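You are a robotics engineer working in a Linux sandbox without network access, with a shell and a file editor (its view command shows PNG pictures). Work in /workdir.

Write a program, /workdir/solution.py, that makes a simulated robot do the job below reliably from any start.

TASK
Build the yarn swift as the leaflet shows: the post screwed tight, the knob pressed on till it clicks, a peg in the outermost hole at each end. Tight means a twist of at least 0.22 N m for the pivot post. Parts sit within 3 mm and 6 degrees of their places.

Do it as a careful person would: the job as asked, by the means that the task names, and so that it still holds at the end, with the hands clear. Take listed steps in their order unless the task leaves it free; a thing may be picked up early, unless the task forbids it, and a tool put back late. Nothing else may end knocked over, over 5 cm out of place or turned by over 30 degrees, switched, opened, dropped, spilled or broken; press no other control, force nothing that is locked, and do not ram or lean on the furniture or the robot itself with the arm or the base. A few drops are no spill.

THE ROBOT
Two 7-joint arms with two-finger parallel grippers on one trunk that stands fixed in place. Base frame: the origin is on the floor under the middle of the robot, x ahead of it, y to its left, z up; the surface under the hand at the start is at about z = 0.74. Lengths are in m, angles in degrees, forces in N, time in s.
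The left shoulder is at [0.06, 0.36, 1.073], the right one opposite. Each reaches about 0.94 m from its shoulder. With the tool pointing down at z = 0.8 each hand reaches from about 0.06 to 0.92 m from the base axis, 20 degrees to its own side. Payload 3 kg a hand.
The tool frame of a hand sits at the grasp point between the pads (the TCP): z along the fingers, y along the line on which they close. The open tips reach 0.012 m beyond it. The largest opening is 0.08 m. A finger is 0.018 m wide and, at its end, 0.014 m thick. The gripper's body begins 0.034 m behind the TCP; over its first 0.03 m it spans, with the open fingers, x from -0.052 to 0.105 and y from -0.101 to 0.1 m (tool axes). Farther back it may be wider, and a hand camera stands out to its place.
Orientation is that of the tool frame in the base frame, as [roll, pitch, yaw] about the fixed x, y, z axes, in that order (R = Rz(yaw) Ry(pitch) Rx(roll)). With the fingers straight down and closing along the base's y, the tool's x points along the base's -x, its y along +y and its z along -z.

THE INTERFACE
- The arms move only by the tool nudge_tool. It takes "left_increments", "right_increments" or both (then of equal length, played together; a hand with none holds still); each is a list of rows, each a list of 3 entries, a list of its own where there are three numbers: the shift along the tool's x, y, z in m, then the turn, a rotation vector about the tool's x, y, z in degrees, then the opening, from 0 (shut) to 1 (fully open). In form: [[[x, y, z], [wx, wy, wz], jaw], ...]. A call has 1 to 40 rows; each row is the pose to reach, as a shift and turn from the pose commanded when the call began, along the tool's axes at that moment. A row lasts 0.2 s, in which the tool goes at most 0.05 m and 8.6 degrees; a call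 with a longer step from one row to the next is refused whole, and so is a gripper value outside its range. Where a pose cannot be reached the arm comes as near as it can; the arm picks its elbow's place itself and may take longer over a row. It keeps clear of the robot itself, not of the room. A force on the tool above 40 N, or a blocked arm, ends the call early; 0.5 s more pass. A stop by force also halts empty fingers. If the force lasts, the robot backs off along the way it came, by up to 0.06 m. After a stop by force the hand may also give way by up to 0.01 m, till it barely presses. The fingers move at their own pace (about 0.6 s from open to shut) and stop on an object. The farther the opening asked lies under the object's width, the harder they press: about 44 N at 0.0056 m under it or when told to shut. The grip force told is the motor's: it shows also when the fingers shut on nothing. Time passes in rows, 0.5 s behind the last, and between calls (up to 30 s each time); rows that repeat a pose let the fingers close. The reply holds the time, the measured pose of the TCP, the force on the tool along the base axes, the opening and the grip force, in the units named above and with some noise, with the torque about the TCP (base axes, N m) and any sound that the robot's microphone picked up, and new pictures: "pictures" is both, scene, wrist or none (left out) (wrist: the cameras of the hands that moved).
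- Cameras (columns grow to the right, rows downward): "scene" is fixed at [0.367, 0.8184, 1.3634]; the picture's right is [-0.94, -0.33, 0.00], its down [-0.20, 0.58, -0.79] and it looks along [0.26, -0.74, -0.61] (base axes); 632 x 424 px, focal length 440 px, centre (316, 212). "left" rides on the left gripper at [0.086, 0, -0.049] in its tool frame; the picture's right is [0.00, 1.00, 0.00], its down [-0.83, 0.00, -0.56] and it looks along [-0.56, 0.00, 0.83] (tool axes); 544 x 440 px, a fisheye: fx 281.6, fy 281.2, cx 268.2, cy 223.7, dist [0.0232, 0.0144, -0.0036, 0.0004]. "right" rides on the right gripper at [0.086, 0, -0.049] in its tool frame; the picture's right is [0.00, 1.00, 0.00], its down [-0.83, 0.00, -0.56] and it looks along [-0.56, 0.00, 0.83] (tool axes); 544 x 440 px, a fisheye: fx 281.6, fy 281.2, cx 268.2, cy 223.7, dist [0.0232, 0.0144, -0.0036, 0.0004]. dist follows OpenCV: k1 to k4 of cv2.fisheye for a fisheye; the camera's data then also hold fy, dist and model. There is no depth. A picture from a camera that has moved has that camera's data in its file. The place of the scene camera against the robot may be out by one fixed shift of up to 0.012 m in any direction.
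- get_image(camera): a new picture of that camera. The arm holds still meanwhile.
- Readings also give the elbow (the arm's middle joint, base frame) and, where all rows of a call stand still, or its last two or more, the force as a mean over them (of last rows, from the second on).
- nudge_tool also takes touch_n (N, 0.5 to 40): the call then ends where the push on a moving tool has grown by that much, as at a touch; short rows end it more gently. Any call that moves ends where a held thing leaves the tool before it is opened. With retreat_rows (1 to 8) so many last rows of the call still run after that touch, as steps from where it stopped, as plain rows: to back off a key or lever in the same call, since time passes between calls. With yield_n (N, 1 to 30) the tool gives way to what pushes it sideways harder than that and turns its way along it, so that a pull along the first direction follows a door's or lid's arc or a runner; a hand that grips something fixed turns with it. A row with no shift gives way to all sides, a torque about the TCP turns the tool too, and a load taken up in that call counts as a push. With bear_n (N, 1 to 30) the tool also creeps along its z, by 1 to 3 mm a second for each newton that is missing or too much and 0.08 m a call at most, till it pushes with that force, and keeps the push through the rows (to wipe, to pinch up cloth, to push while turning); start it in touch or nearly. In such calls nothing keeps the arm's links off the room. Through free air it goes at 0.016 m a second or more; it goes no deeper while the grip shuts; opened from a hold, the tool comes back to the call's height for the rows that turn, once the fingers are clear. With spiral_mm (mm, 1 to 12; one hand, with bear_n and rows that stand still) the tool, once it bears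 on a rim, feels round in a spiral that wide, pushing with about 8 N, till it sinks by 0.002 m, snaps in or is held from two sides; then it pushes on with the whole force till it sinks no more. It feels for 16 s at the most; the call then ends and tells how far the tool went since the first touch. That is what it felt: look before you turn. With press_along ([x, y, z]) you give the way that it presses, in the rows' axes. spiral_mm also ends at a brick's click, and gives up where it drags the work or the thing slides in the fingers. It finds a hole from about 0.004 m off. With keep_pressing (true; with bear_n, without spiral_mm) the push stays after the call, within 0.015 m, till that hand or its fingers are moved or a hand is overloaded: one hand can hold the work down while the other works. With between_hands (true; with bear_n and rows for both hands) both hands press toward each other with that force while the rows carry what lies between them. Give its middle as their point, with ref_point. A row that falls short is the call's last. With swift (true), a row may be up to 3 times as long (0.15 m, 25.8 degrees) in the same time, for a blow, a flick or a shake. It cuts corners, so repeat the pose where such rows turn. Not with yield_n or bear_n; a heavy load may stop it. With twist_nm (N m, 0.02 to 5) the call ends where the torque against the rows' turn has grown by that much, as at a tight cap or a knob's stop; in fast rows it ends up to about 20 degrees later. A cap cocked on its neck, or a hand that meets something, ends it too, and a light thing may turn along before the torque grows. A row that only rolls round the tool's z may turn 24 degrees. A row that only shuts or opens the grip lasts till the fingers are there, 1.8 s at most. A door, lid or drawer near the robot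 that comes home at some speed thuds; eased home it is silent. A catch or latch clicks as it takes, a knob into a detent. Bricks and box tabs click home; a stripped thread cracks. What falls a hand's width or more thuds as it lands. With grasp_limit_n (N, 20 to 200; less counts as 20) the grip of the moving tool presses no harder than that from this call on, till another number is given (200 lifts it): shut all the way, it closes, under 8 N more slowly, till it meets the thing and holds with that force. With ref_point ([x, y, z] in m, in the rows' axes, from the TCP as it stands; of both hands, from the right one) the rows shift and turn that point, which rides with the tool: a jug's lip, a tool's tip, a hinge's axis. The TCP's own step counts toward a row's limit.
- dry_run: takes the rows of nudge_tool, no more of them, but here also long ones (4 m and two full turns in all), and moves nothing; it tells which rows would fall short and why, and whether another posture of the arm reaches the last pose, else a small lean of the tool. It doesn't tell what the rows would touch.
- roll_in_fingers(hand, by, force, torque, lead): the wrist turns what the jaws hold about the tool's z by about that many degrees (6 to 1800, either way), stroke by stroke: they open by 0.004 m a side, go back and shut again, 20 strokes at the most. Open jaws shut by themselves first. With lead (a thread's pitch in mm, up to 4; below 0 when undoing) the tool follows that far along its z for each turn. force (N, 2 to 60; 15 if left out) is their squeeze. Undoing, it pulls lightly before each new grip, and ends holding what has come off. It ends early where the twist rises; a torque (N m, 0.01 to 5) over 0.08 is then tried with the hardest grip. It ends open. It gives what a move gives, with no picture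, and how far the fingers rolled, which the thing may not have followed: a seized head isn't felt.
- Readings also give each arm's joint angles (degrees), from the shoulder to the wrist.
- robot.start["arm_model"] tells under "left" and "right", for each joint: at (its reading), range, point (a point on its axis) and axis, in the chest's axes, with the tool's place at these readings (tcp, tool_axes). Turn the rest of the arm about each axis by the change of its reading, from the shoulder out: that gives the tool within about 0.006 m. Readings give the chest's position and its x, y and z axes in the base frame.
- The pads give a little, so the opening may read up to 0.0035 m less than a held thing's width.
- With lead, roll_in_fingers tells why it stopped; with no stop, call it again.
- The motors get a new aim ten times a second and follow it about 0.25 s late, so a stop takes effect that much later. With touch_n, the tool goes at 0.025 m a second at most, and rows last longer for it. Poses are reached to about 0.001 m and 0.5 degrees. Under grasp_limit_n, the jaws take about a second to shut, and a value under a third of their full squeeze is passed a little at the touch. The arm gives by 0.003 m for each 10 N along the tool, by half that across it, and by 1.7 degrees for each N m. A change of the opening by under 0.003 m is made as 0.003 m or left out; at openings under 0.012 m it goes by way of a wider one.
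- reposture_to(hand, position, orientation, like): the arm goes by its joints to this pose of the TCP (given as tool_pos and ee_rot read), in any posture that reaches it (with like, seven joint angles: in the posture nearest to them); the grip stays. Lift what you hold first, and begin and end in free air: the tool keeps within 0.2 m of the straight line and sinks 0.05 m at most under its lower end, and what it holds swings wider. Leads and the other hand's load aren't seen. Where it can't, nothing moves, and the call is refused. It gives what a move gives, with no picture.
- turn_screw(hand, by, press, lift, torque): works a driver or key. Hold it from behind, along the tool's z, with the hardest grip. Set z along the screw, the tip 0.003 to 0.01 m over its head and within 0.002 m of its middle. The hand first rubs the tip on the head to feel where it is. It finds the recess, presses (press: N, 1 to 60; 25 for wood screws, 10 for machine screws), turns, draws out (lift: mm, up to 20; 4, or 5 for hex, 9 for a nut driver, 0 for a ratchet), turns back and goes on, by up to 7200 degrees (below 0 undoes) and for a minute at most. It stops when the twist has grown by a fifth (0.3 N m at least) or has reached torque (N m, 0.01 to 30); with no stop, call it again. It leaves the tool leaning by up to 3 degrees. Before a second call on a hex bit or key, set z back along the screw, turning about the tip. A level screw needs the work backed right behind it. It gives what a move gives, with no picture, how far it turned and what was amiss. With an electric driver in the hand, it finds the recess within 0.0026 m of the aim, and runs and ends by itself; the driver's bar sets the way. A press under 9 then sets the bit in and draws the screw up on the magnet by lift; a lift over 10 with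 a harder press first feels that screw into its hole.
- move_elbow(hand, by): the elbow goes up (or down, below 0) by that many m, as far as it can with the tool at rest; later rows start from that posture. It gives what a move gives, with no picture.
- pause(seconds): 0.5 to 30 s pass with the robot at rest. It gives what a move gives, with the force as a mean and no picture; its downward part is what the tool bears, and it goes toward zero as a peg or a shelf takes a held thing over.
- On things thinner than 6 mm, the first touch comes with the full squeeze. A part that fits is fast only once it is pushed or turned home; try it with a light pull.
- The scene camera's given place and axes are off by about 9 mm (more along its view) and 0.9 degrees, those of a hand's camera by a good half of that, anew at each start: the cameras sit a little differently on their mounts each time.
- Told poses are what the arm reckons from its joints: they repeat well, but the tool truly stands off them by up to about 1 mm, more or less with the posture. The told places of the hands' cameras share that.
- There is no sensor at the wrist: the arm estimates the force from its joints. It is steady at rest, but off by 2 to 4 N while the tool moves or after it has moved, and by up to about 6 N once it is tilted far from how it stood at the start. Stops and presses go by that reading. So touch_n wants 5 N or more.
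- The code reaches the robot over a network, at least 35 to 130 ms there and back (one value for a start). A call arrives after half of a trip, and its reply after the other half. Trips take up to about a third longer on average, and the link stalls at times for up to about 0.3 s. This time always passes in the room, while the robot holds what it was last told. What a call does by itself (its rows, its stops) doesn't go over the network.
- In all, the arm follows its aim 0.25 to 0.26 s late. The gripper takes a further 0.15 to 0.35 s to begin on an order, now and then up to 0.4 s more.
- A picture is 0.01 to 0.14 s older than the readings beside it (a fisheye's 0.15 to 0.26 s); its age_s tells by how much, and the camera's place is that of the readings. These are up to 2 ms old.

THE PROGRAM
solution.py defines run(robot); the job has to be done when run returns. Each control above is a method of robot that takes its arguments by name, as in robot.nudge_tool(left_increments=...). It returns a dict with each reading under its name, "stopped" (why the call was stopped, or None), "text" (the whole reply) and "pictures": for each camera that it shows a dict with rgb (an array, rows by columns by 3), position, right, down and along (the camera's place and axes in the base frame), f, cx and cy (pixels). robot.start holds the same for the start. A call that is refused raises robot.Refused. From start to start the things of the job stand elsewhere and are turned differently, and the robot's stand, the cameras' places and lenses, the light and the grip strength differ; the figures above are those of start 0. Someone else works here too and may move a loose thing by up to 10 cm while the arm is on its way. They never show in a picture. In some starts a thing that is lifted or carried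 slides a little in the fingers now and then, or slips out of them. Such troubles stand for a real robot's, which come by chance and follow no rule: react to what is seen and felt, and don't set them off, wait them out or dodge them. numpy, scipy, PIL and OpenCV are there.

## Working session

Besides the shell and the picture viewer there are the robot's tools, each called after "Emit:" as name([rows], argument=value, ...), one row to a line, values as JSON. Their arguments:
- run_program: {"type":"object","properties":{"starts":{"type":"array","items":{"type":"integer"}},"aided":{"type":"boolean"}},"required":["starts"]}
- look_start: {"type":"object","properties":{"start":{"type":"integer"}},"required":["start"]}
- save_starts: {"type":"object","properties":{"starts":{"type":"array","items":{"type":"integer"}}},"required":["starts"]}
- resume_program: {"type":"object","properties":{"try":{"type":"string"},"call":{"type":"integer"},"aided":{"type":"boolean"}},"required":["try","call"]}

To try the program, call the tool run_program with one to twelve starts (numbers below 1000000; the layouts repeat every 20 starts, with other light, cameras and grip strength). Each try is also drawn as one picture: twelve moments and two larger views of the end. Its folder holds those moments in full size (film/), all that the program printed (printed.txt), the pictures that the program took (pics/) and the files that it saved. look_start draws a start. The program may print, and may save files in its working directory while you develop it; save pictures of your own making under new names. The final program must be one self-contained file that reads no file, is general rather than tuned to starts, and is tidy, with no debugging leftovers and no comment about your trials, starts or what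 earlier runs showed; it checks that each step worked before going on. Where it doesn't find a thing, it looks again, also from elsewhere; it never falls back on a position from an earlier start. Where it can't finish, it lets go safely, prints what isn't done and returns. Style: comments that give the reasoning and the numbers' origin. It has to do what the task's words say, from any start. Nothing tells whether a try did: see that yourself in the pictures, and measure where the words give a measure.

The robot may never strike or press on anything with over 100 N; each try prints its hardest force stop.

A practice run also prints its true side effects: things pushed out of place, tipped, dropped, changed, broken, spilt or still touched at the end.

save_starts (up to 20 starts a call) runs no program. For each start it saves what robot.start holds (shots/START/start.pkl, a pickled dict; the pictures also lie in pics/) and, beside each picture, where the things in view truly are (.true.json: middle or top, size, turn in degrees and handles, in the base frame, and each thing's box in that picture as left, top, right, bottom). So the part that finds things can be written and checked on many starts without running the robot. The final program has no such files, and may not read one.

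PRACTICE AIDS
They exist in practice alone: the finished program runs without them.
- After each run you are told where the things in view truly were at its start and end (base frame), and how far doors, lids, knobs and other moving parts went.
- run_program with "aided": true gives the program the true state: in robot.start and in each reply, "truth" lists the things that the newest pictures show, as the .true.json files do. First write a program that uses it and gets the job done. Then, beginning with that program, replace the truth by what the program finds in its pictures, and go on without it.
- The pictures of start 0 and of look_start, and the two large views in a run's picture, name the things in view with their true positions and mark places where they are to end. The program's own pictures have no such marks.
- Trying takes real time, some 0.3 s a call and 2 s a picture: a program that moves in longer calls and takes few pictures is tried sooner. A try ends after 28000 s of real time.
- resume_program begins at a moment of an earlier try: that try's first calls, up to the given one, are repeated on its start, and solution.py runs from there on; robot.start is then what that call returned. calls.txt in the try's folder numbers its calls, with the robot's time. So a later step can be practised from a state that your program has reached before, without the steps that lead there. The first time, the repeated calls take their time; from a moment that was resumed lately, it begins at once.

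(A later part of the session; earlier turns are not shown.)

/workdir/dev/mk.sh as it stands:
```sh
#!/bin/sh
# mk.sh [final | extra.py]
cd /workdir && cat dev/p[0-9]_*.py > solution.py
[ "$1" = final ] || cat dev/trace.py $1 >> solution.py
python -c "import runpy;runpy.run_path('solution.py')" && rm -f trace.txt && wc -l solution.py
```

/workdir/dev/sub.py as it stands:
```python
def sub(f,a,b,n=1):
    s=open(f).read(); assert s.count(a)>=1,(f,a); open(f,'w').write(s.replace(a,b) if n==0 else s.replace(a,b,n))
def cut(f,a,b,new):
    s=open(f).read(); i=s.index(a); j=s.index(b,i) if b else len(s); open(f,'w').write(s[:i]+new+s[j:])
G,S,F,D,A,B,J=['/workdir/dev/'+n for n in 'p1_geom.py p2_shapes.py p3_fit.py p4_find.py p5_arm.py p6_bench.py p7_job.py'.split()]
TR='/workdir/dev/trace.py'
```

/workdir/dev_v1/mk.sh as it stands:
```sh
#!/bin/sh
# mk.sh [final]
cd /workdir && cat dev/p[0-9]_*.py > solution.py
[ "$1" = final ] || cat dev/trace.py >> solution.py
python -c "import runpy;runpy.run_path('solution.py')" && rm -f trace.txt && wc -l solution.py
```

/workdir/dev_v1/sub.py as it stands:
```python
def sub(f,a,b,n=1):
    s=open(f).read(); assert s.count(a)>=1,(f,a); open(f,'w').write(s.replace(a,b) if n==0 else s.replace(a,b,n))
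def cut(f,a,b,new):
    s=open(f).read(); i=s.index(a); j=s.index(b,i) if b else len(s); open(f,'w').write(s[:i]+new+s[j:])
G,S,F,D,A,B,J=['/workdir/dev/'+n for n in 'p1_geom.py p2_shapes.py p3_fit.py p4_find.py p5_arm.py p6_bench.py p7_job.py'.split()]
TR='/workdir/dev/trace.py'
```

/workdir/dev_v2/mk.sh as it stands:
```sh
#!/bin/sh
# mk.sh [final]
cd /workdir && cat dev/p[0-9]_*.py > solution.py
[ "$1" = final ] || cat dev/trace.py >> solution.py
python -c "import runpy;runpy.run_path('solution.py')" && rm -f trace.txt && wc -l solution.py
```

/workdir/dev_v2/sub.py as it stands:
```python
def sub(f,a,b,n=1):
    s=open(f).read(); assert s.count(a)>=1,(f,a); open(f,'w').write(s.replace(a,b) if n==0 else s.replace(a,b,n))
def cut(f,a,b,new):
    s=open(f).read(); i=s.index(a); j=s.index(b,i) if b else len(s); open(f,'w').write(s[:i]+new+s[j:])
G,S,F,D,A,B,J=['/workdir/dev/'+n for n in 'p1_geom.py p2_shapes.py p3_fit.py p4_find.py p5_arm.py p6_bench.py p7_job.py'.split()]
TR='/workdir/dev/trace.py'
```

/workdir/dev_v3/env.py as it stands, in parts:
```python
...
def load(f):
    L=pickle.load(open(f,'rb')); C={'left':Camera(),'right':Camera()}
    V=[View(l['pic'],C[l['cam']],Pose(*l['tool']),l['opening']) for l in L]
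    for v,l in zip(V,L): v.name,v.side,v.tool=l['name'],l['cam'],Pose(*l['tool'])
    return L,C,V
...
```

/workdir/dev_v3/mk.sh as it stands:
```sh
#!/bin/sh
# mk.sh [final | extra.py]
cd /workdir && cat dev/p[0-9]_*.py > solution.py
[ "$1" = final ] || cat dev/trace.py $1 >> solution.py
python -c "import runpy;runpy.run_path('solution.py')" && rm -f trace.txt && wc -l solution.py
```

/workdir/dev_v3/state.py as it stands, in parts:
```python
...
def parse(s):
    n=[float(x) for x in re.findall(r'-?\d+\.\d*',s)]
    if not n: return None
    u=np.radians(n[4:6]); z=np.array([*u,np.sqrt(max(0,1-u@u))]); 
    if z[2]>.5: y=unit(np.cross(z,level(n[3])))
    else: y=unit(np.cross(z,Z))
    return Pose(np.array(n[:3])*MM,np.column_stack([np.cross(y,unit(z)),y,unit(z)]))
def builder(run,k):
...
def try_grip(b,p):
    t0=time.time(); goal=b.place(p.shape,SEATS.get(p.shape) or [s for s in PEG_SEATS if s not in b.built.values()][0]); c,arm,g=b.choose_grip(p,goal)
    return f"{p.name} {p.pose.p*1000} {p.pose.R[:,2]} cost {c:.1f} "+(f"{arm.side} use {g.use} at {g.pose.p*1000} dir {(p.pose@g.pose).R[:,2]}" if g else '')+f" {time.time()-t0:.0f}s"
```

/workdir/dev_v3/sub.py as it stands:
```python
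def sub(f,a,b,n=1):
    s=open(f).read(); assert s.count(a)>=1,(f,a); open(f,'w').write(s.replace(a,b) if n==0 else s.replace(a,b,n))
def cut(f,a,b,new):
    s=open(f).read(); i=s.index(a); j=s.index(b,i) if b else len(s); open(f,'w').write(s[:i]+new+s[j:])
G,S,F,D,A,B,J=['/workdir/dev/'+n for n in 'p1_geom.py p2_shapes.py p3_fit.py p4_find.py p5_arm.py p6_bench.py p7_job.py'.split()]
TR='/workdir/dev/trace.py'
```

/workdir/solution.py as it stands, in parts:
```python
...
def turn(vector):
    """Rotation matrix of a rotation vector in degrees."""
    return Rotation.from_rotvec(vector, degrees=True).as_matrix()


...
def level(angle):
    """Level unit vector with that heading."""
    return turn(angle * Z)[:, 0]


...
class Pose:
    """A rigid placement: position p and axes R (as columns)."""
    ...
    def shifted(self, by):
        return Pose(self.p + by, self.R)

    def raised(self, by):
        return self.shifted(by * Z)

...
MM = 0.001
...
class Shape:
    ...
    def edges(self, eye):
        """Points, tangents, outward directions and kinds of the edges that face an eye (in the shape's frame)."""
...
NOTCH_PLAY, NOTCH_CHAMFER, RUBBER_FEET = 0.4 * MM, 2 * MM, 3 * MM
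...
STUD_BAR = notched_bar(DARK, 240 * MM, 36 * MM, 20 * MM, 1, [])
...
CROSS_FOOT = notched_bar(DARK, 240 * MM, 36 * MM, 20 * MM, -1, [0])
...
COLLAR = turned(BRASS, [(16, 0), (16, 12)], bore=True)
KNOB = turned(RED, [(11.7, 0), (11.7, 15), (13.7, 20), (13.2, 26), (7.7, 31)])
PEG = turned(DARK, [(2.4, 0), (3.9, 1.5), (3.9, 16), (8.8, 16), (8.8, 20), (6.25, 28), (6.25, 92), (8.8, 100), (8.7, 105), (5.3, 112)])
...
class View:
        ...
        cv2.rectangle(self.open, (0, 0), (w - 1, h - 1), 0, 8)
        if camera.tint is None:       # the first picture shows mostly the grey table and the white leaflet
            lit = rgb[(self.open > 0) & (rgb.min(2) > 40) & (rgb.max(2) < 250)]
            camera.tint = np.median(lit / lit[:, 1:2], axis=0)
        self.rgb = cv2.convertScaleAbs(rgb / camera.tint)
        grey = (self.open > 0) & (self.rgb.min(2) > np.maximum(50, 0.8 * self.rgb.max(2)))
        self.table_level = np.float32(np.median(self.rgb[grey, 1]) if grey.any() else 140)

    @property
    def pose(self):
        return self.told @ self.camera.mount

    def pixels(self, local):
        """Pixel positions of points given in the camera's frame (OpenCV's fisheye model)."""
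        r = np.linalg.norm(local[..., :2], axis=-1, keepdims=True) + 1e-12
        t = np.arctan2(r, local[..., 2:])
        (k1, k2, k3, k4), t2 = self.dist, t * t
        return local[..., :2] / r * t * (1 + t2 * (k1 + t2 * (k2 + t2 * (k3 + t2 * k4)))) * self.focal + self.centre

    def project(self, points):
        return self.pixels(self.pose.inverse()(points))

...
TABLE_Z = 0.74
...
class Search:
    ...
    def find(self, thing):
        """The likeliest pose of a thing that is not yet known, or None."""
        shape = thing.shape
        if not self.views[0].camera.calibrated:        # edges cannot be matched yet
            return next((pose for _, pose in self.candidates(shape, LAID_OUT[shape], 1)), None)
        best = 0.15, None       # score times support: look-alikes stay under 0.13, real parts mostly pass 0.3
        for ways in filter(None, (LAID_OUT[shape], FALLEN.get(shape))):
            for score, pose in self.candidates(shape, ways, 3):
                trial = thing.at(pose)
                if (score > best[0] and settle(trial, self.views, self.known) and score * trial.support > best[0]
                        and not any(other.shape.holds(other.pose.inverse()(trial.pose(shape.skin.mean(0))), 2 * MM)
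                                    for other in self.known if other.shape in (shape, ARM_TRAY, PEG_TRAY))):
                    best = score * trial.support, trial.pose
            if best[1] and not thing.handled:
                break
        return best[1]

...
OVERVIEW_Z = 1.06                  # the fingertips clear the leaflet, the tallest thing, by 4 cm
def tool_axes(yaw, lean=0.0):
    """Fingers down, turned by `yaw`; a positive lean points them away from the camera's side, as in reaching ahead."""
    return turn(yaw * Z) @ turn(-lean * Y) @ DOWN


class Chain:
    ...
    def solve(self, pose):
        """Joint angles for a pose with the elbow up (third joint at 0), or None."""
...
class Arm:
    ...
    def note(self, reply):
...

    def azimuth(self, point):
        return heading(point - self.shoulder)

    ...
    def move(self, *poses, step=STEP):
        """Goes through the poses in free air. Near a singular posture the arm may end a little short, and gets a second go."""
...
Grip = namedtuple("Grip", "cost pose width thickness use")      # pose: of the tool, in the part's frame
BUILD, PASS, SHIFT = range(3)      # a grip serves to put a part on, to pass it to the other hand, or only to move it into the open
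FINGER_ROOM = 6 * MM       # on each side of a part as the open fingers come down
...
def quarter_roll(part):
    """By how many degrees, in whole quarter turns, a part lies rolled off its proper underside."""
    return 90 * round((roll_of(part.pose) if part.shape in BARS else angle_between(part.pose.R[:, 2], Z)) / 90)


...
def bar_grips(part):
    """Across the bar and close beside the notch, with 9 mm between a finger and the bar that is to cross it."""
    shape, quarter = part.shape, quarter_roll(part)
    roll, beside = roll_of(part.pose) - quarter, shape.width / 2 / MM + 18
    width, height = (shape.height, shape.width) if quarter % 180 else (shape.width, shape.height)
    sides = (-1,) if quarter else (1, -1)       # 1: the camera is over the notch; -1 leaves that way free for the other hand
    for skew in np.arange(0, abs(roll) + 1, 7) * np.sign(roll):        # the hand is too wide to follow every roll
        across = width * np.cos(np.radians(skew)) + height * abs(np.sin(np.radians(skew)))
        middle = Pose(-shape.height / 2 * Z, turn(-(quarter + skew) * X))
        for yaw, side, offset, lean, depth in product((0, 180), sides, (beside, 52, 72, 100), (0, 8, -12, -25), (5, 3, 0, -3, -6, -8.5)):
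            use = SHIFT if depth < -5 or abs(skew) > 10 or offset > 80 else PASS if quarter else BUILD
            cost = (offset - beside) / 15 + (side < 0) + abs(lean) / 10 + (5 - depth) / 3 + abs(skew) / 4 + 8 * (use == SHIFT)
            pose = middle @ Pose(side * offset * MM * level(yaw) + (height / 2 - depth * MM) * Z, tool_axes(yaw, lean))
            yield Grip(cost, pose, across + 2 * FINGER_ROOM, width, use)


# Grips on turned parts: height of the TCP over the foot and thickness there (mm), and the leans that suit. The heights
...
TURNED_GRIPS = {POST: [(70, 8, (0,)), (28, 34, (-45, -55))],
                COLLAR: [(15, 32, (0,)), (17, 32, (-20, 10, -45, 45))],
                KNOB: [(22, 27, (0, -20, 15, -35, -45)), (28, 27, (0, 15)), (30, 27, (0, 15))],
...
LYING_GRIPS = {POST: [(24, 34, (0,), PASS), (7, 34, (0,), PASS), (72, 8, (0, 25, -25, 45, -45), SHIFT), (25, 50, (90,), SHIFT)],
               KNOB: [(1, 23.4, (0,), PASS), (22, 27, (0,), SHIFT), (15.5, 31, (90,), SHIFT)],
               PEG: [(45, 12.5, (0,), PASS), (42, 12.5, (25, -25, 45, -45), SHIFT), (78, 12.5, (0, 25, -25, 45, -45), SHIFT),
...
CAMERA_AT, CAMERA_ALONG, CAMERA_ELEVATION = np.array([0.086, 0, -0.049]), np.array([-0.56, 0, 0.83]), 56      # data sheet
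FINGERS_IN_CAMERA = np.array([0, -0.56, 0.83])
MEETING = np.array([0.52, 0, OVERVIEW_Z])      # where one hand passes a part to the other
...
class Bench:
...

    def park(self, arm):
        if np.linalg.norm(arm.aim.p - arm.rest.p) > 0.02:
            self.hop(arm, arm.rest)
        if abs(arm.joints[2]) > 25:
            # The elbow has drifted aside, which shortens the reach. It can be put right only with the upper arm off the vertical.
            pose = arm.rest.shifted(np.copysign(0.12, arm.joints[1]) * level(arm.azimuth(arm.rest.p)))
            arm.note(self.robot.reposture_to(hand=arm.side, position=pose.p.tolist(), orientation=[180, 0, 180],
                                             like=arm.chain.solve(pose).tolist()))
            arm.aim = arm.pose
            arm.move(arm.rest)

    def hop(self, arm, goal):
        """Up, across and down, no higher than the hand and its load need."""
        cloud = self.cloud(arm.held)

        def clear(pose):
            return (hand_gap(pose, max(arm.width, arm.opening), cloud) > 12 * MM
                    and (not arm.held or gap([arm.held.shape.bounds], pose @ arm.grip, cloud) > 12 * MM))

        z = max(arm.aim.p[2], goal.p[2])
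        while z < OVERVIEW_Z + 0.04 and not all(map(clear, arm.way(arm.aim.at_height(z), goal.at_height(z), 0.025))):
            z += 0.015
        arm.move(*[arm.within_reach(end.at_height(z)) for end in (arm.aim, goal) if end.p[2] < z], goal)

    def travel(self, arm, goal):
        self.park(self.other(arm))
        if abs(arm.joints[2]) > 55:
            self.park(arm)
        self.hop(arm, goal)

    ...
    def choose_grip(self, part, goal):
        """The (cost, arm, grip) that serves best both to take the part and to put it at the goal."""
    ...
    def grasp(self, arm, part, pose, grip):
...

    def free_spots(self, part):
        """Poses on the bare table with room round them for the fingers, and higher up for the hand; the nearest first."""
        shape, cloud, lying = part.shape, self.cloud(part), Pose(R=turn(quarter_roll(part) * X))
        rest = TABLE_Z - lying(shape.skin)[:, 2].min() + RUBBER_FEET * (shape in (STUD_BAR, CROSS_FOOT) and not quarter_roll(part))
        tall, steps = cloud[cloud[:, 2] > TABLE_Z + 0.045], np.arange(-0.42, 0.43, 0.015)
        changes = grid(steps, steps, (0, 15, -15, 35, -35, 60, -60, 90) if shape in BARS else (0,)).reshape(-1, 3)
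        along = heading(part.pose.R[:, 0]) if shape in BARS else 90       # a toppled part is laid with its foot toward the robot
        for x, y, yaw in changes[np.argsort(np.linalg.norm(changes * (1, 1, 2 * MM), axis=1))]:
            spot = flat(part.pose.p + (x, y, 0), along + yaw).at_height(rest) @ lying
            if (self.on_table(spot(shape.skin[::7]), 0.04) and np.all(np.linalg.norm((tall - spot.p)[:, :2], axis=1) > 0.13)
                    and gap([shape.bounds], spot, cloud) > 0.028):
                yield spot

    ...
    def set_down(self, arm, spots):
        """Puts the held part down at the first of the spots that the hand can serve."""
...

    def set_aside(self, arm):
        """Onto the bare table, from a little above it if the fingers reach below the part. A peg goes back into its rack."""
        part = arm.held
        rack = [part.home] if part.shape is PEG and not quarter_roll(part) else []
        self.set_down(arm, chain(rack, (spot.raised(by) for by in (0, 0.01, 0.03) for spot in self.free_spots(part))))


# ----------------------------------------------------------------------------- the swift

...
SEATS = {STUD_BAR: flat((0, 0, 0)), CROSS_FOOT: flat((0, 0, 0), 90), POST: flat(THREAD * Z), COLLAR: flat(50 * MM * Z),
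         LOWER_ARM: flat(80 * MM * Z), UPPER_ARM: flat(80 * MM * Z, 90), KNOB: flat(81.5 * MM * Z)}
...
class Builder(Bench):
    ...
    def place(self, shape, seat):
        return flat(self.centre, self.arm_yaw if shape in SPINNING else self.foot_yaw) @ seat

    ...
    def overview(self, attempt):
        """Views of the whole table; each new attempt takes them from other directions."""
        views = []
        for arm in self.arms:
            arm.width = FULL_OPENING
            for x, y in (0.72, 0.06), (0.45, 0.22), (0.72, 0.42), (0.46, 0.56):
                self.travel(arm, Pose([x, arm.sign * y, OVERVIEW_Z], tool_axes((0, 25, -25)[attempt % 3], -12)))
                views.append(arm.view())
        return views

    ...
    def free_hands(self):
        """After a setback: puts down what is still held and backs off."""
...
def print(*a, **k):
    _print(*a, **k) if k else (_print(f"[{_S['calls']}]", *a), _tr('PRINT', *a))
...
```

```bash
cd /workdir && python - <<'E'
exec(open('dev/sub.py').read())
sub(B,'''        for yaw, side, offset, lean, depth in product((0, 180), sides, (beside, 52, 72, 100), (0, 8, -12, -25), (5, 3, 0, -3, -6, -8.5)):
''','''        for yaw, side, offset, lean, depth in product((0, 180), sides, (beside, 52, 72, 100), (0, 8, -12, -25), (5, 3, 0, -3, -6, -8.5)):
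''')
sub(B,'''            yield Grip(cost, pose, across + 2 * FINGER_ROOM, width, use)
''','''            yield Grip(cost, pose, across + 2 * FINGER_ROOM, width, use)
            yield Grip(cost + 3, pose, across + 5 * MM, width, use)       # for a narrow gap; the aim is good to 1.5 mm
''')
sub(B,'''COLLAR: [(15, 32, (0,)), (17, 32, (-20, 10, -45, 45))],''','''COLLAR: [(15, 32, (0,)), (17, 32, (0, -20, 10, -35)), (19, 32, (0,)), (21, 32, (0,))],''')
sub(B,'''               KNOB: [(1, 23.4''','''               COLLAR: [(6, 32, (0,), SHIFT)],
               KNOB: [(1, 23.4''')
sub(B,'''    def free_spots(self, part):
        """Poses on the bare table with room round them for the fingers, and higher up for the hand; the nearest first."""
        shape, cloud, lying = part.shape, self.cloud(part), Pose(R=turn(quarter_roll(part) * X))
        rest = TABLE_Z - lying(shape.skin)[:, 2].min() + RUBBER_FEET * (shape in (STUD_BAR, CROSS_FOOT) and not quarter_roll(part))
''','''    def free_spots(self, part, roll=0):
        """Poses on the bare table with room round them for the fingers, and higher up for the hand; the nearest first."""
        shape, cloud, lying = part.shape, self.cloud(part), Pose(R=turn(roll * X))
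        rest = TABLE_Z - lying(shape.skin)[:, 2].min() + RUBBER_FEET * (shape in (STUD_BAR, CROSS_FOOT) and not roll)
''')
cut(B,'    def set_aside(self, arm):',None,'''    def set_aside(self, arm):
        """Onto the bare table, from a little above it if the fingers reach below the part."""
        part, roll = arm.held, quarter_roll(arm.held)
        rack = [part.home] if part.shape is PEG and not roll else []       # a peg cannot stand on the table
        rolls = (55, 125) if part.shape is COLLAR and roll else (roll,)       # let go at a slant, it falls flat
        spots = (spot.raised(by) for by, roll in product((0, 0.01, 0.03), rolls) for spot in self.free_spots(part, roll))
        self.set_down(arm, chain(rack, spots))
''')
cut(B,'    def park(self, arm):','    def hop(','''    def park(self, arm):
        """Takes the arm out of the way, and straightens its posture if that has drifted."""
        try:
            if np.linalg.norm(arm.aim.p - arm.rest.p) > 0.02:
                self.hop(arm, arm.rest)
        except Setback:
            if not arm.cramped:
                raise
        if arm.cramped or abs(arm.joints[2]) > 25:
            # The first and third joint can only be told apart with the upper arm off the vertical.
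            pose = arm.rest.shifted(np.copysign(0.12, arm.joints[1]) * level(arm.azimuth(arm.rest.p)))
            arm.note(self.robot.reposture_to(hand=arm.side, position=pose.p.tolist(), orientation=[180, 0, 180],
                                             like=arm.chain.solve(pose).tolist()))
            arm.aim = arm.pose
            arm.move(arm.rest)

''')
sub(B,'''        if abs(arm.joints[2]) > 55:
''','''        if arm.cramped or abs(arm.joints[2]) > 55:       # an elbow far aside shortens the reach
''')
sub(A,'''    def azimuth(self, point):''','''    @property
    def cramped(self):
        """Whether a joint is at its end, or the wrist has flipped over."""
        return np.abs(self.joints[:, None] - self.chain.limits).min() < 1.5 or abs(self.joints[4]) > 120

    def azimuth(self, point):''')
E
cat > dev/e14.py <<'E'

np.set_printoptions(precision=1, suppress=True, linewidth=200)
def run(robot):
    import pickle
    if 'arm_model' not in robot.start: robot.start['arm_model']=pickle.load(open('/workdir/shots/0/start.pkl','rb'))['arm_model']
    b=Builder(robot); L,R=b.arms; print(R.pose.p*1000,R.joints,R.cramped)
    b.free_hands(); print(R.pose.p*1000,R.joints,R.cramped)
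    try: b.park(R)
    finally: print(R.pose.p*1000,R.joints,R.cramped)
E
cat dev/p[1-7]_*.py dev/e14.py > solution.py
cat > dev/t27.py <<'E'
exec(open('/workdir/dev/state.py').read())
for s in 100,102,109,112:
    r,b,V=builder(f'032_start{s}',-1); p=b.lower_arm if s==100 else b.collar; p.handled=True; b.arm_yaw=b.foot_yaw
    print(s,try_grip(b,p),flush=True)
    c,arm,g=b.choose_grip(p,b.place(p.shape,SEATS[p.shape]))
    if g and g.use==SHIFT:
        arm.pose=arm.aim=p.pose@g.pose; arm.opening=g.thickness; arm.jaws=lambda w:0; b.grasp(arm,p,p.pose,g)
        b.travel=lambda a,t: print('  to',t.p*1000,t.R[:,2],t.R[:,0]); b.sink=lambda *a,**k:0; b.let_go=lambda a:0; t0=time.time(); b.set_aside(arm); print(time.time()-t0)
E
python dev/t27.py
```

```text
100 lower arm [726.4 469.4 771.5] [0. 0. 1.] cost 15.9 left use 2 at [33.  0.  6.] dir [-0. -0. -1.] 3s
  to [789.1 554.7 788. ] [ 0.  0. -1.] [-1.   0.1 -0. ]
0.3553910255432129
102 collar [ 400.3 -205.7  761.7] [-0.8 -0.6  0. ] cost 11.6 right use 2 at [ 3.  -0.5  6. ] dir [-0.1  0.1 -1. ] 0s
  to [ 628.5 -460.7  782.6] [ 0.6 -0.  -0.8] [ 0.8 -0.   0.6]
6.596969127655029
109 collar [ 391.1 -154.7  745.7] [-0. -0.  1.] cost 3.4 right use 0 at [ 0.  0. 19.] dir [ 0.  0. -1.] 2s
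112 collar [ 437.  -211.3  760.4] [-0.6 -0.8  0. ] cost 11.8 right use 2 at [7. 0. 6.] dir [ 0.  0. -1.] 0s
  to [663.  -48.1 785.6] [ 0.6  0.3 -0.8] [0.8 0.  0.6]
2.0548255443573
```

Emit:
resume_program(try="032_start103", call=239, aided=true)

```text
start 103: the program ran to its end; ended at 565 s after 4 calls; force stops 0; side effects: none; picture: runs/033_start103/film.png
truly, at the start (base frame, m): studded foot bar middle [0.526, -0.093, 0.758], turned -87.0 degrees; cross foot middle [0.688, 0.007, 0.759], turned 99.0 degrees; bearing collar middle [0.384, -0.412, 0.751], turned -83.0 degrees; notched arm middle [0.613, 0.271, 0.762], turned -15.0 degrees; notched arm middle [0.599, 0.173, 0.762], turned -9.0 degrees; yarn peg middle [0.532, -0.386, 0.803], turned -83.0 degrees; yarn peg middle [0.537, -0.431, 0.803], turned -83.0 degrees; yarn peg middle [0.543, -0.475, 0.803], turned -83.0 degrees; yarn peg middle [0.549, -0.52, 0.803], turned -83.0 degrees; pivot post middle [0.463, -0.523, 0.792], turned -83.0 degrees; axle knob middle [0.391, -0.472, 0.76], turned -83.0 degrees; blue peg tray middle [0.461, -0.463, 0.751], turned -83.0 degrees; blue arm tray middle [0.598, 0.169, 0.746], turned -99.0 degrees; yarn swift leaflet middle [0.907, -0.163, 0.873], turned -90.0 degrees
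truly, at the end (base frame, m): studded foot bar middle [0.525, -0.094, 0.758], turned -88.0 degrees; cross foot middle [0.525, -0.094, 0.752], turned -178.0 degrees; bearing collar middle [0.364, -0.421, 0.751], turned -104.0 degrees; notched arm middle [0.613, 0.271, 0.762], turned -15.0 degrees; notched arm middle [0.599, 0.173, 0.762], turned -9.0 degrees; yarn peg middle [0.532, -0.386, 0.803], turned -83.0 degrees; yarn peg middle [0.537, -0.431, 0.803], turned -83.0 degrees; yarn peg middle [0.543, -0.475, 0.803], turned -83.0 degrees; yarn peg middle [0.549, -0.52, 0.803], turned -83.0 degrees; pivot post middle [0.525, -0.094, 0.81], turned -87.0 degrees; axle knob middle [0.391, -0.472, 0.76], turned -83.0 degrees; blue peg tray middle [0.461, -0.463, 0.751], turned -83.0 degrees
[ 381.7 -410.9  908.1] [-120.8  -11.1  107.7  140.4 -163.9  -32.9   82.2] True
[ 381.5 -410.4  909. ] [-120.3  -11.1  107.3  140.3 -164.1  -33.    82.4] True
[ 540.2 -620.2 1060.5] [-28.9   0.2   0.4 119.9   0.   59.6 -28.7] False
```

```bash
cd /workdir && python - <<'E'
exec(open('dev/sub.py').read())
s=open(G).read()
open(G,'w').write('''"""Builds the yarn swift in the leaflet's order: foot bars, post, collar, the two arms, knob, four pegs.

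The hand cameras give no depth, but the shapes of the parts are known. So a thing is first found by its colour in views
from several places, and then fixed to about a millimetre by fitting its edges. Each grip is chosen for its room and
reach, both where the part lies and where it is to go. Each step is checked: a seat by sight, the post's tightness by the
twist on the hand, the knob by its click. After any setback the table is looked over anew and the work goes on from there.
"""

'''+s)
sub(D,"# score times support: look-alikes stay under 0.13, real parts mostly pass 0.3","# score times support: at the least a third of the colour and half of the outline")
sub(B,"FINGERS_IN_CAMERA = np.array([0, -0.56, 0.83])","FINGERS_IN_CAMERA = np.array([0, -0.56, 0.83])      # the tool's z in the camera's axes")
sub(J,'''each new attempt takes them from other directions."""
        views = []
''','''each new attempt takes them from other places and directions."""
        views, (nearer, yaw) = [], ((0, 0), (0.02, 25), (0.04, -25))[attempt % 3]
''')
sub(J,"Pose([x, arm.sign * y, OVERVIEW_Z], tool_axes((0, 25, -25)[attempt % 3], -12))","Pose([x - nearer, arm.sign * y, OVERVIEW_Z], tool_axes(yaw, -12))")
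E
dev/mk.sh final; awk 'length>130{print FILENAME": "FNR": "length}' solution.py; python -m pyflakes solution.py; python - <<'E'
import ast,re,collections
src=open('/workdir/solution.py').read(); t=ast.parse(src)
names=collections.Counter(re.findall(r'[A-Za-z_]\w*',re.sub(r'#.*','',src)))
for n in ast.walk(t):
    for nm in ([n.name] if isinstance(n,(ast.FunctionDef,ast.ClassDef)) else [n.id] if isinstance(n,ast.Name) else [n.attr] if isinstance(n,ast.Attribute) and isinstance(n.ctx,ast.Store) else [n.arg] if isinstance(n,ast.arg) else [a.name for a in n.names] if isinstance(n,ast.ImportFrom) else []):
        if names[nm]==1: print('once',nm,n.lineno)
E
```

```text
1684 solution.py
solution.py: 218: 142
solution.py: 226: 133
solution.py: 300: 135
solution.py: 561: 132
solution.py: 562: 134
solution.py: 667: 135
solution.py: 811: 135
solution.py: 828: 132
solution.py: 843: 133
solution.py: 849: 131
solution.py: 895: 137
solution.py: 936: 132
solution.py: 938: 142
solution.py: 963: 131
solution.py: 1145: 132
solution.py: 1326: 131
solution.py: 1499: 135
solution.py: 1538: 132
solution.py: 1590: 134
once run 1674
once Exception 21
once __matmul__ 73
once __call__ 76
once tuple 132
once list 482
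once super 1270
once map 1019
python3.13: No module named pyflakes
```

```bash
cd /workdir && cat dev/mk.sh && wc -l solution.py dev/p*.py && awk 'length>130 {print FILENAME": "FNR": "length}' dev/p*.py
```

```text
#!/bin/sh
# mk.sh [final | extra.py]
cd /workdir && cat dev/p[0-9]_*.py > solution.py
[ "$1" = final ] || cat dev/trace.py $1 >> solution.py
python -c "import runpy;runpy.run_path('solution.py')" && rm -f trace.txt && wc -l solution.py
  1684 solution.py
    96 dev/p1_geom.py
   211 dev/p2_shapes.py
   230 dev/p3_fit.py
   136 dev/p4_find.py
   170 dev/p5_arm.py
   396 dev/p6_bench.py
   445 dev/p7_job.py
  3368 total
dev/p2_shapes.py: 122: 142
dev/p2_shapes.py: 130: 133
dev/p2_shapes.py: 204: 135
dev/p4_find.py: 24: 132
dev/p4_find.py: 25: 134
dev/p4_find.py: 130: 135
dev/p5_arm.py: 138: 135
dev/p5_arm.py: 155: 132
dev/p5_arm.py: 170: 133
dev/p6_bench.py: 6: 131
dev/p6_bench.py: 52: 137
dev/p6_bench.py: 93: 132
dev/p6_bench.py: 95: 142
dev/p6_bench.py: 120: 131
dev/p6_bench.py: 302: 132
dev/p7_job.py: 87: 131
dev/p7_job.py: 260: 135
dev/p7_job.py: 299: 132
dev/p7_job.py: 351: 134
```

```bash
cd /workdir && sed -n 1,420p solution.py
```

```text
"""Builds the yarn swift in the leaflet's order: foot bars, post, collar, the two arms, knob, four pegs.

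The hand cameras give no depth, but the shapes of the parts are known. So a thing is first found by its colour in views
from several places, and then fixed to about a millimetre by fitting its edges. Each grip is chosen for its room and
reach, both where the part lies and where it is to go. Each step is checked: a seat by sight, the post's tightness by the
twist on the hand, the knob by its click. After any setback the table is looked over anew and the work goes on from there.
"""

from collections import namedtuple
from contextlib import suppress
from copy import copy
from functools import cached_property, partial
from itertools import chain, product

import cv2
import numpy as np
from scipy.ndimage import binary_fill_holes
from scipy.spatial.transform import Rotation


class Setback(Exception):
    """Something went wrong that a new look and another attempt may mend."""


# ----------------------------------------------------------------------------- frames

X, Y, Z = np.eye(3)
DOWN = np.diag([-1.0, 1.0, -1.0])        # tool axes with the fingers down and the camera on the robot's side


def turn(vector):
    """Rotation matrix of a rotation vector in degrees."""
    return Rotation.from_rotvec(vector, degrees=True).as_matrix()


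def turn_vector(matrix):
    return Rotation.from_matrix(matrix).as_rotvec(degrees=True)


def unit(v):
    return v / np.linalg.norm(v, axis=-1, keepdims=True)


def heading(v):
    return np.degrees(np.arctan2(v[1], v[0]))


def level(angle):
    """Level unit vector with that heading."""
    return turn(angle * Z)[:, 0]


def wrap(angle, period=360.0):
    return (angle + period / 2) % period - period / 2


def angle_between(a, b):
    return np.degrees(np.arctan2(np.linalg.norm(np.cross(a, b)), a @ b))


def swing(a, b):
    """The smallest rotation that takes direction a to direction b."""
    axis = np.cross(a, b)
    return turn(axis / (np.linalg.norm(axis) + 1e-12) * angle_between(a, b))


class Pose:
    """A rigid placement: position p and axes R (as columns)."""

    def __init__(self, p=(0, 0, 0), R=np.eye(3)):
        self.p, self.R = np.array(p, float), np.array(R, float)

    def __matmul__(self, other):
        return Pose(self.p + self.R @ other.p, self.R @ other.R)

    def __call__(self, points):
        return np.asarray(points, float) @ self.R.T + self.p

    def inverse(self):
        return Pose(-self.R.T @ self.p, self.R.T)

    def shifted(self, by):
        return Pose(self.p + by, self.R)

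    def raised(self, by):
        return self.shifted(by * Z)

    def at_height(self, z):
        return self.raised(z - self.p[2])

    def turned(self, R, about):
        return Pose(about + R @ (self.p - about), R @ self.R)


def flat(p, yaw=0.0):
    return Pose(p, turn(yaw * Z))


# ----------------------------------------------------------------------------- shapes of the parts

MM = 0.001
OUTLINE, CREASE, BORE, STEEL = range(4)   # kinds of edge; each is searched for in its own way

# Colours as (middle, spread) of log(red / green), log(green / blue) and log(green), all relative to the grey table.
PALE = (0.17, 0.31, -0.05), (0.11, 0.16, 0.55)
DARK = (0.31, 0.16, -1.0), (0.18, 0.2, 0.7)
BRASS = (0.25, 0.75, -0.5), (0.18, 0.33, 0.9)
RED = (0.95, 0.0, -1.0), (0.42, 0.3, 1.0)
BLUE = (-0.25, -0.28, -0.5), (0.17, 0.19, 1.2)
GREY = (0.0, 0.0, -0.1), (0.09, 0.09, 0.6)
PAPER = (0.0, 0.0, 0.45), (0.1, 0.1, 0.3)


def ring(radius, count):
    a = (np.arange(count) + 0.5) * 2 * np.pi / count
    out = np.column_stack([np.cos(a), np.sin(a), np.zeros(count)])
    return out * radius, out, np.cross(Z, out)


def grid(*axes):
    return np.stack(np.meshgrid(*axes, indexing="ij"), -1)


def box_skin(low, high, spacing):
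    """Points on the surface of a box."""
    points = grid(*[np.linspace(a, b, int((b - a) / spacing) + 2) for a, b in zip(low, high)]).reshape(-1, 3)
    return points[np.any(np.isclose(points, low) | np.isclose(points, high), axis=1)]


def boxes_mm(*spans):
    """Boxes from their (x0, x1, y0, y1, z0, z1) in mm."""
    return [tuple(np.sort(np.reshape(span, (3, 2)), axis=1).T * MM) for span in spans]


class Shape:
    """Sharp edges are kept as samples: point, tangent and the normals of the two faces that meet there."""

    def __init__(self, colour):
        self.colour = colour
        self.sharp = [np.zeros((0, 3))] * 4 + [np.zeros(0, int)]
        self.cones = []       # (r0, z0, r1, z1, kind): bands of a turned body, whose outline depends on the eye
        self.boxes = []       # (low corner, high corner)
        self.profiles = []    # (z, r) of turned bodies

    def add_sharp(self, points, tangent, normal_a, normal_b, kind):
        new = [np.broadcast_to(v, points.shape) for v in (points, tangent, normal_a, normal_b)]
        self.sharp = [np.concatenate(pair) for pair in zip(self.sharp, new + [np.full(len(points), kind)])]

    def add_line(self, a, b, normal_a, normal_b, spacing):
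        count = max(1, int(np.linalg.norm(b - a) / spacing))
        points = a + np.outer((np.arange(count) + 0.5) / count, b - a)
        self.add_sharp(points, unit(b - a), normal_a, normal_b, OUTLINE)

    def add_turned(self, profile, kind=OUTLINE):
        """A body of revolution about z; the profile is (radius, height) in mm from the foot up."""
        profile = np.array(profile, float) * MM
        closed = np.vstack([[0, profile[0, 1]], profile, [0, profile[-1, 1]]])
        steps = unit(np.diff(closed, axis=0))
        normals = np.column_stack([steps[:, 1], -steps[:, 0]])
        for (r, z), below, above in zip(profile, normals, normals[1:]):
            if below[0] * above[1] - below[1] * above[0] > 0.05:     # only convex rims can be part of the outline
                points, out, tangent = ring(r, max(12, int(2 * np.pi * r / (2.5 * MM))))
                self.add_sharp(points + z * Z, tangent, out * below[0] + below[1] * Z, out * above[0] + above[1] * Z, kind)
        self.cones += [(*a, *b, kind) for a, b in zip(profile, profile[1:]) if b[1] - a[1] > 1.4 * MM]
        self.profiles.append((profile[:, 1], profile[:, 0]))

    def add_bore(self, centre, side):
        """The two rims of a bore's chamfer; `side` is the way it opens (+-1)."""
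        points, out, tangent = ring(BORE_RADIUS, 18)
        chamfer = unit(side * Z - out)
        self.add_sharp(centre + points + BORE_CHAMFER * out, tangent, chamfer, side * Z, BORE)
        self.add_sharp(centre + points - BORE_CHAMFER * side * Z, tangent, -out, chamfer, BORE)

    def holds(self, points, margin=0.0):
        """Which points lie inside the shape grown by `margin`."""
        hit = np.zeros(points.shape[:-1], bool)
        for low, high in self.boxes:
            hit |= np.all((points > low - margin) & (points < high + margin), axis=-1)
        for z, r in self.profiles:
            hit |= ((points[..., 2] > z[0] - margin) & (points[..., 2] < z[-1] + margin)
                    & (np.hypot(points[..., 0], points[..., 1]) < np.interp(points[..., 2], z, r) + margin))
        return hit

    @cached_property
    def skin(self):
        """Points on the surface, closer together than a finger is thick."""
        points = [box_skin(low, high, 8 * MM) for low, high in self.boxes]
        for z, r in self.profiles:
            points += [ring(np.interp(h, z, r), 12)[0] + h * Z for h in np.union1d(z, np.arange(z[0], z[-1], 8 * MM))]
            points += [ring(share * r[end], 12)[0] + z[end] * Z for end in (0, -1) for share in (0.2, 0.6)]
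        return np.concatenate(points)

    @cached_property
    def bounds(self):
        return self.skin.min(0), self.skin.max(0)

    def edges(self, eye):
        """Points, tangents, outward directions and kinds of the edges that face an eye (in the shape's frame)."""
        points, tangents, a, b, kinds = self.sharp
        to_eye = unit(eye - points)
        fa, fb = np.sum(a * to_eye, 1), np.sum(b * to_eye, 1)
        outline = (np.maximum(fa, fb) > 0.03) & (np.minimum(fa, fb) < 0.03)
        crease = (kinds == OUTLINE) & (np.minimum(fa, fb) > 0.3) & (np.sum(a * b, 1) < 0.3)
        # A bore's dark mouth is bounded by the chamfer's inner rim, or by its outer rim where that hides the chamfer.
        mouth = (to_eye[:, 2] * np.sign(b[:, 2]) > 0.45) & (fb > 0.03) & (outline | (a[:, 2] == 0))
        keep = np.where(kinds == BORE, mouth, outline | crease)
        found = [(points[keep], tangents[keep], (a + b * outline[:, None])[keep], np.where(crease, CREASE, kinds)[keep])]
        rho, azimuth = np.hypot(eye[0], eye[1]) + 1e-9, np.arctan2(eye[1], eye[0])
        for r0, z0, r1, z1, kind in self.cones:
            slope = (r1 - r0) / (z1 - z0)
            cosine = (r0 + slope * (eye[2] - z0)) / rho      # where the band's surface is edge-on to the eye
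            if abs(cosine) < 0.9:
                count = max(1, int((z1 - z0) / (2.5 * MM)))
                t = ((np.arange(count) + 0.5) / count)[:, None]
                for side in (-1, 1):
                    out = level(np.degrees(azimuth + side * np.arccos(cosine)))
                    on = out * (r0 + t * (r1 - r0)) + Z * (z0 + t * (z1 - z0))
                    found.append((on, np.tile(unit(out * slope + Z), (count, 1)), np.tile(out - slope * Z, (count, 1)), np.full(count, kind)))
        return [np.concatenate(column) for column in zip(*found)]


def notched_bar(colour, length, width, height, notch_side, holes):
    """A bar along x with a half-depth lap notch as wide as itself; its frame is at the middle of its top face."""
    shape = Shape(colour)
    l, w, h, n, c = length / 2, width / 2, height, width / 2 + NOTCH_PLAY, NOTCH_CHAMFER
    side_view = np.array([(-l, -h), (l, -h), (l, 0), (n + c, 0), (n, -c), (n, -h / 2), (-n, -h / 2), (-n, -c), (-n - c, 0), (-l, 0)])
    if notch_side < 0:
        side_view = (side_view * [1, -1] - [0, h])[::-1]
    corners = np.column_stack([side_view[:, 0], np.zeros(len(side_view)), side_view[:, 1]])
    steps = unit(np.roll(corners, -1, 0) - corners)
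    normals = np.cross(Y, steps)
    for i, corner in enumerate(corners):
        following = corners[(i + 1) % len(corners)]
        if np.linalg.norm(following - corner) > 2 * c:
            for side in (-1, 1):
                shape.add_line(corner + side * w * Y, following + side * w * Y, normals[i], side * Y, 5 * MM)
        if normals[i - 1] @ steps[i] < 0:      # convex
            shape.add_line(corner - w * Y, corner + w * Y, normals[i - 1], normals[i], 3 * MM)
    web = (-h, -h / 2) if notch_side > 0 else (-h / 2, 0)
    shape.boxes = [(np.array(low), np.array(high)) for low, high in
                   [((-l, -w, -h), (-n, w, 0)), ((n, -w, -h), (l, w, 0)), ((-l, -w, web[0]), (l, w, web[1]))]]
    for x in holes:
        for side, z in zip((-1, 1), web if x == 0 else (-h, 0)):
            shape.add_bore(np.array([x, 0, z]), side)
    shape.length, shape.width, shape.height = length, width, height
    return shape


def turned(colour, profile, steel=None, bore=False):
    """A part turned about z; its frame is at the middle of its foot."""
    shape = Shape(colour)
    shape.add_turned(profile)
    if steel:
        shape.add_turned(steel, STEEL)
    shape.height = max(z[-1] for z, _ in shape.profiles)
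    shape.width = 2 * max(r for r, _ in profile) * MM
    if bore:
        shape.add_bore(shape.height * Z, 1)
    return shape


def tray(length, width, *fittings):
    """A tray with a 5 mm floor and a 13 mm rim; its frame is at the middle of its underside. Sizes in mm."""
    shape = Shape(BLUE)
    l, w = length / 2, width / 2
    shape.boxes = boxes_mm((-l, l, -w, w, 0, 5), (-l, l, -w, 5 - w, 0, 13), (-l, l, w - 5, w, 0, 13),
                           (-l, 5 - l, -w, w, 0, 13), (l - 5, l, -w, w, 0, 13), *fittings)
    for out, far, half in ((X, l, w), (-X, l, w), (Y, w, l), (-Y, w, l)):
        along = np.cross(Z, out) * (half - 15)       # the corners are rounded
        for z, face in ((0, -Z), (13, Z)):
            shape.add_line((out * far - along + z * Z) * MM, (out * far + along + z * Z) * MM, out, face, 10 * MM)
    shape.fittings = np.concatenate([box_skin(low, high, 8 * MM) for low, high in boxes_mm(*fittings)])
    return shape


def finger_boxes(opening):
    """Pads and the flaring fingers above them, in the tool frame."""
    h = opening / 2 / MM
    return boxes_mm(*[(-x, x, side * (h + inner), side * (h + outer), top, end) for side in (-1, 1)
                      for x, inner, outer, top, end in ((9, 0, 16, 3, TIP / MM), (9, 0, 21, -9, 3), (11, 4, 27, -34, -9))])


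# The hand in the tool frame, from the data sheet and pictures: palm, camera, its strut, a plug on the far side, the wrist.
TIP = 12 * MM
HAND_BOXES = boxes_mm((-22, 22, -101, 101, -50, -34), (-32, 32, -104, 104, -105, -50), (60, 112, -24, 24, -95, -34),
                      (0, 125, -24, 24, -125, -60), (-58, -22, -35, 35, -90, -42), (-60, 60, -60, 60, -270, -105))

# All sizes were measured in calibrated close-ups of the kit.
BORE_RADIUS, BORE_CHAMFER = 4.2 * MM, 1.5 * MM
NOTCH_PLAY, NOTCH_CHAMFER, RUBBER_FEET = 0.4 * MM, 2 * MM, 3 * MM
ARM_HOLES = np.array([-165, -130, -95, 0, 95, 130, 165]) * MM
STUD_BAR = notched_bar(DARK, 240 * MM, 36 * MM, 20 * MM, 1, [])
STUD_BAR.add_turned([(4, -10), (4, 13), (3, 14)], STEEL)
CROSS_FOOT = notched_bar(DARK, 240 * MM, 36 * MM, 20 * MM, -1, [0])
LOWER_ARM = notched_bar(PALE, 360 * MM, 30 * MM, 18 * MM, 1, ARM_HOLES)
UPPER_ARM = notched_bar(PALE, 360 * MM, 30 * MM, 18 * MM, -1, ARM_HOLES)
POST = turned(PALE, [(17, 0), (17, 40), (13, 50)], steel=[(3.9, 50), (3.9, 92), (2.4, 94)])
COLLAR = turned(BRASS, [(16, 0), (16, 12)], bore=True)
KNOB = turned(RED, [(11.7, 0), (11.7, 15), (13.7, 20), (13.2, 26), (7.7, 31)])
PEG = turned(DARK, [(2.4, 0), (3.9, 1.5), (3.9, 16), (8.8, 16), (8.8, 20), (6.25, 28), (6.25, 92), (8.8, 100), (8.7, 105), (5.3, 112)])
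BARS = STUD_BAR, CROSS_FOOT, LOWER_ARM, UPPER_ARM
ARM_TRAY = tray(380, 230, (-94, -86, -100, 100, 5, 13), (86, 94, -100, 100, 5, 13))      # with its two rails
PEG_TRAY = tray(250, 230, (67, 93, -83, 83, 5, 23))                                      # with the peg rack
LEAFLET = Shape(PAPER)       # an A3 sheet on its long edge, leaning back by 27 degrees onto a prop: a flight of steps
LEAFLET.boxes = boxes_mm(*[(z / 2, z / 2 + 16, -210, 210, z, z + 27) for z in range(0, 265, 27)])
LEAFLET_FOOT = Shape(PAPER)  # the strip of table that it hides, by which it is found
LEAFLET_FOOT.boxes = boxes_mm((0, 40, -210, 210, 0, 8))


# ----------------------------------------------------------------------------- pictures


class Camera:
    """What is learnt about a hand camera: how it sits off its stated place, and its colour cast."""

    def __init__(self):
        self.mount, self.tint, self.calibrated = Pose(), None, False


class View:
    """One picture of a hand camera, white-balanced on the table."""

    def __init__(self, picture, camera, tool, opening):
        self.camera = camera
        axes = np.column_stack([picture["right"], picture["down"], picture["along"]])
        self.told = Pose(picture["position"], Rotation.from_matrix(axes).as_matrix())
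        self.focal, self.centre = np.array([picture["f"], picture["fy"]]), np.array([picture["cx"], picture["cy"]])
        self.dist = picture["dist"]
        rgb = picture["rgb"].astype(np.float32)
        h, w = rgb.shape[:2]
        self.open = np.zeros((h, w), np.uint8)       # 1 where neither the lens's rim nor the hand blocks the view
        cv2.circle(self.open, (w // 2, h // 2), int(0.555 * w), 1, -1)
        grow = (0.5 if camera.calibrated else 7) * MM
        palm = boxes_mm(*[(-22, 22, y, y + 25, -70, -34) for y in range(-100, 100, 25)])      # in pieces, as the lens bends it
        for low, high in finger_boxes(opening) + palm:
            outline = cv2.convexHull(self.project(tool(box_skin(low - grow, high + grow, 10 * MM))).astype(np.int32))
            cv2.fillConvexPoly(self.open, outline, 0)
        cv2.rectangle(self.open, (0, 0), (w - 1, h - 1), 0, 8)
        if camera.tint is None:       # the first picture shows mostly the grey table and the white leaflet
            lit = rgb[(self.open > 0) & (rgb.min(2) > 40) & (rgb.max(2) < 250)]
            camera.tint = np.median(lit / lit[:, 1:2], axis=0)
        self.rgb = cv2.convertScaleAbs(rgb / camera.tint)
        grey = (self.open > 0) & (self.rgb.min(2) > np.maximum(50, 0.8 * self.rgb.max(2)))
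        self.table_level = np.float32(np.median(self.rgb[grey, 1]) if grey.any() else 140)

    @property
    def pose(self):
        return self.told @ self.camera.mount

    def pixels(self, local):
        """Pixel positions of points given in the camera's frame (OpenCV's fisheye model)."""
        r = np.linalg.norm(local[..., :2], axis=-1, keepdims=True) + 1e-12
        t = np.arctan2(r, local[..., 2:])
        (k1, k2, k3, k4), t2 = self.dist, t * t
        return local[..., :2] / r * t * (1 + t2 * (k1 + t2 * (k2 + t2 * (k3 + t2 * k4)))) * self.focal + self.centre

    def project(self, points):
        return self.pixels(self.pose.inverse()(points))

    def shows(self, points):
        return sample(self.open, self.project(points)) > 0

    def match(self, colour):
        """How well each pixel has that colour, from 0 to 255."""
        r, g, b = np.log((cv2.GaussianBlur(np.float32(self.rgb), (0, 0), 0.8) + 2) / (self.table_level + 2)).transpose(2, 0, 1)
        off = sum(((value - middle) / spread) ** 2 for value, middle, spread in zip((r - g, g - b, g), *colour))
        return np.uint8(255 * self.open / (1 + off**3))


def sample(image, uv):
    rows = np.ascontiguousarray(uv.reshape(len(uv), -1, 2), np.float32)
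    return cv2.remap(image, rows, None, cv2.INTER_LINEAR).reshape(uv.shape[:-1] + image.shape[2:])


# ----------------------------------------------------------------------------- fitting shapes to edges

SEEN, CLEAR, SURE = 0.5, 0.75, 0.9      # shares of an outline found: chance gives about 0.3, a right fit 0.7 and more


def warmth(rgb):
    """All parts are brown, tan, brass or red; the table is grey and the trays are blue."""
    return (rgb[..., 0] - rgb[..., 2]) / (rgb.sum(-1) + 30.0)


def yellowness(rgb):
    """Positive for the pale wood and the brass, negative for the dark wood and the knob."""
    return np.log(rgb + 4) @ (-1, 2, -1)


class Part:
    def __init__(self, shape, pose=None, name=""):
        self.shape, self.pose, self.name = shape, pose, name
        self.handled = False   # once it has been lifted it may have been dropped, and lie any way up
        self.home = None       # where it stood when it was first lifted
        self.support = 0.0     # share of its visible outline that the last fit found in the pictures
        self.detail = 0.0      # the same for all edges near its middle, where the bars differ from each other

    def at(self, pose):
        """A stand-in with which that pose can be tried."""
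        twin = copy(self)
        twin.pose = pose
        return twin


def hidden(points, eye, parts):
    """Which points have one of the parts between them and the eye."""
    depths = np.concatenate([np.arange(2, 20, 2), np.arange(20, 220, 5)]) * MM
    gap = np.linalg.norm(eye - points, axis=1)[:, None]
    trail = points[:, None] + unit(eye - points)[:, None] * np.minimum(depths, gap)[..., None]
    blocked = np.zeros(len(points), bool)
    for part in parts:
        ends = part.pose.inverse()(trail[:, [0, -1]])
        near = np.all((ends.max(1) > part.shape.bounds[0]) & (ends.min(1) < part.shape.bounds[1]), axis=1)
        if near.any():
            blocked[near] |= part.shape.holds(part.pose.inverse()(trail[near]), -0.3 * MM).any(1)
    return blocked


def visible_edges(part, view, others):
    """The part's edge samples that the view should show: points, tangents, outward directions (own frame), kinds."""
```

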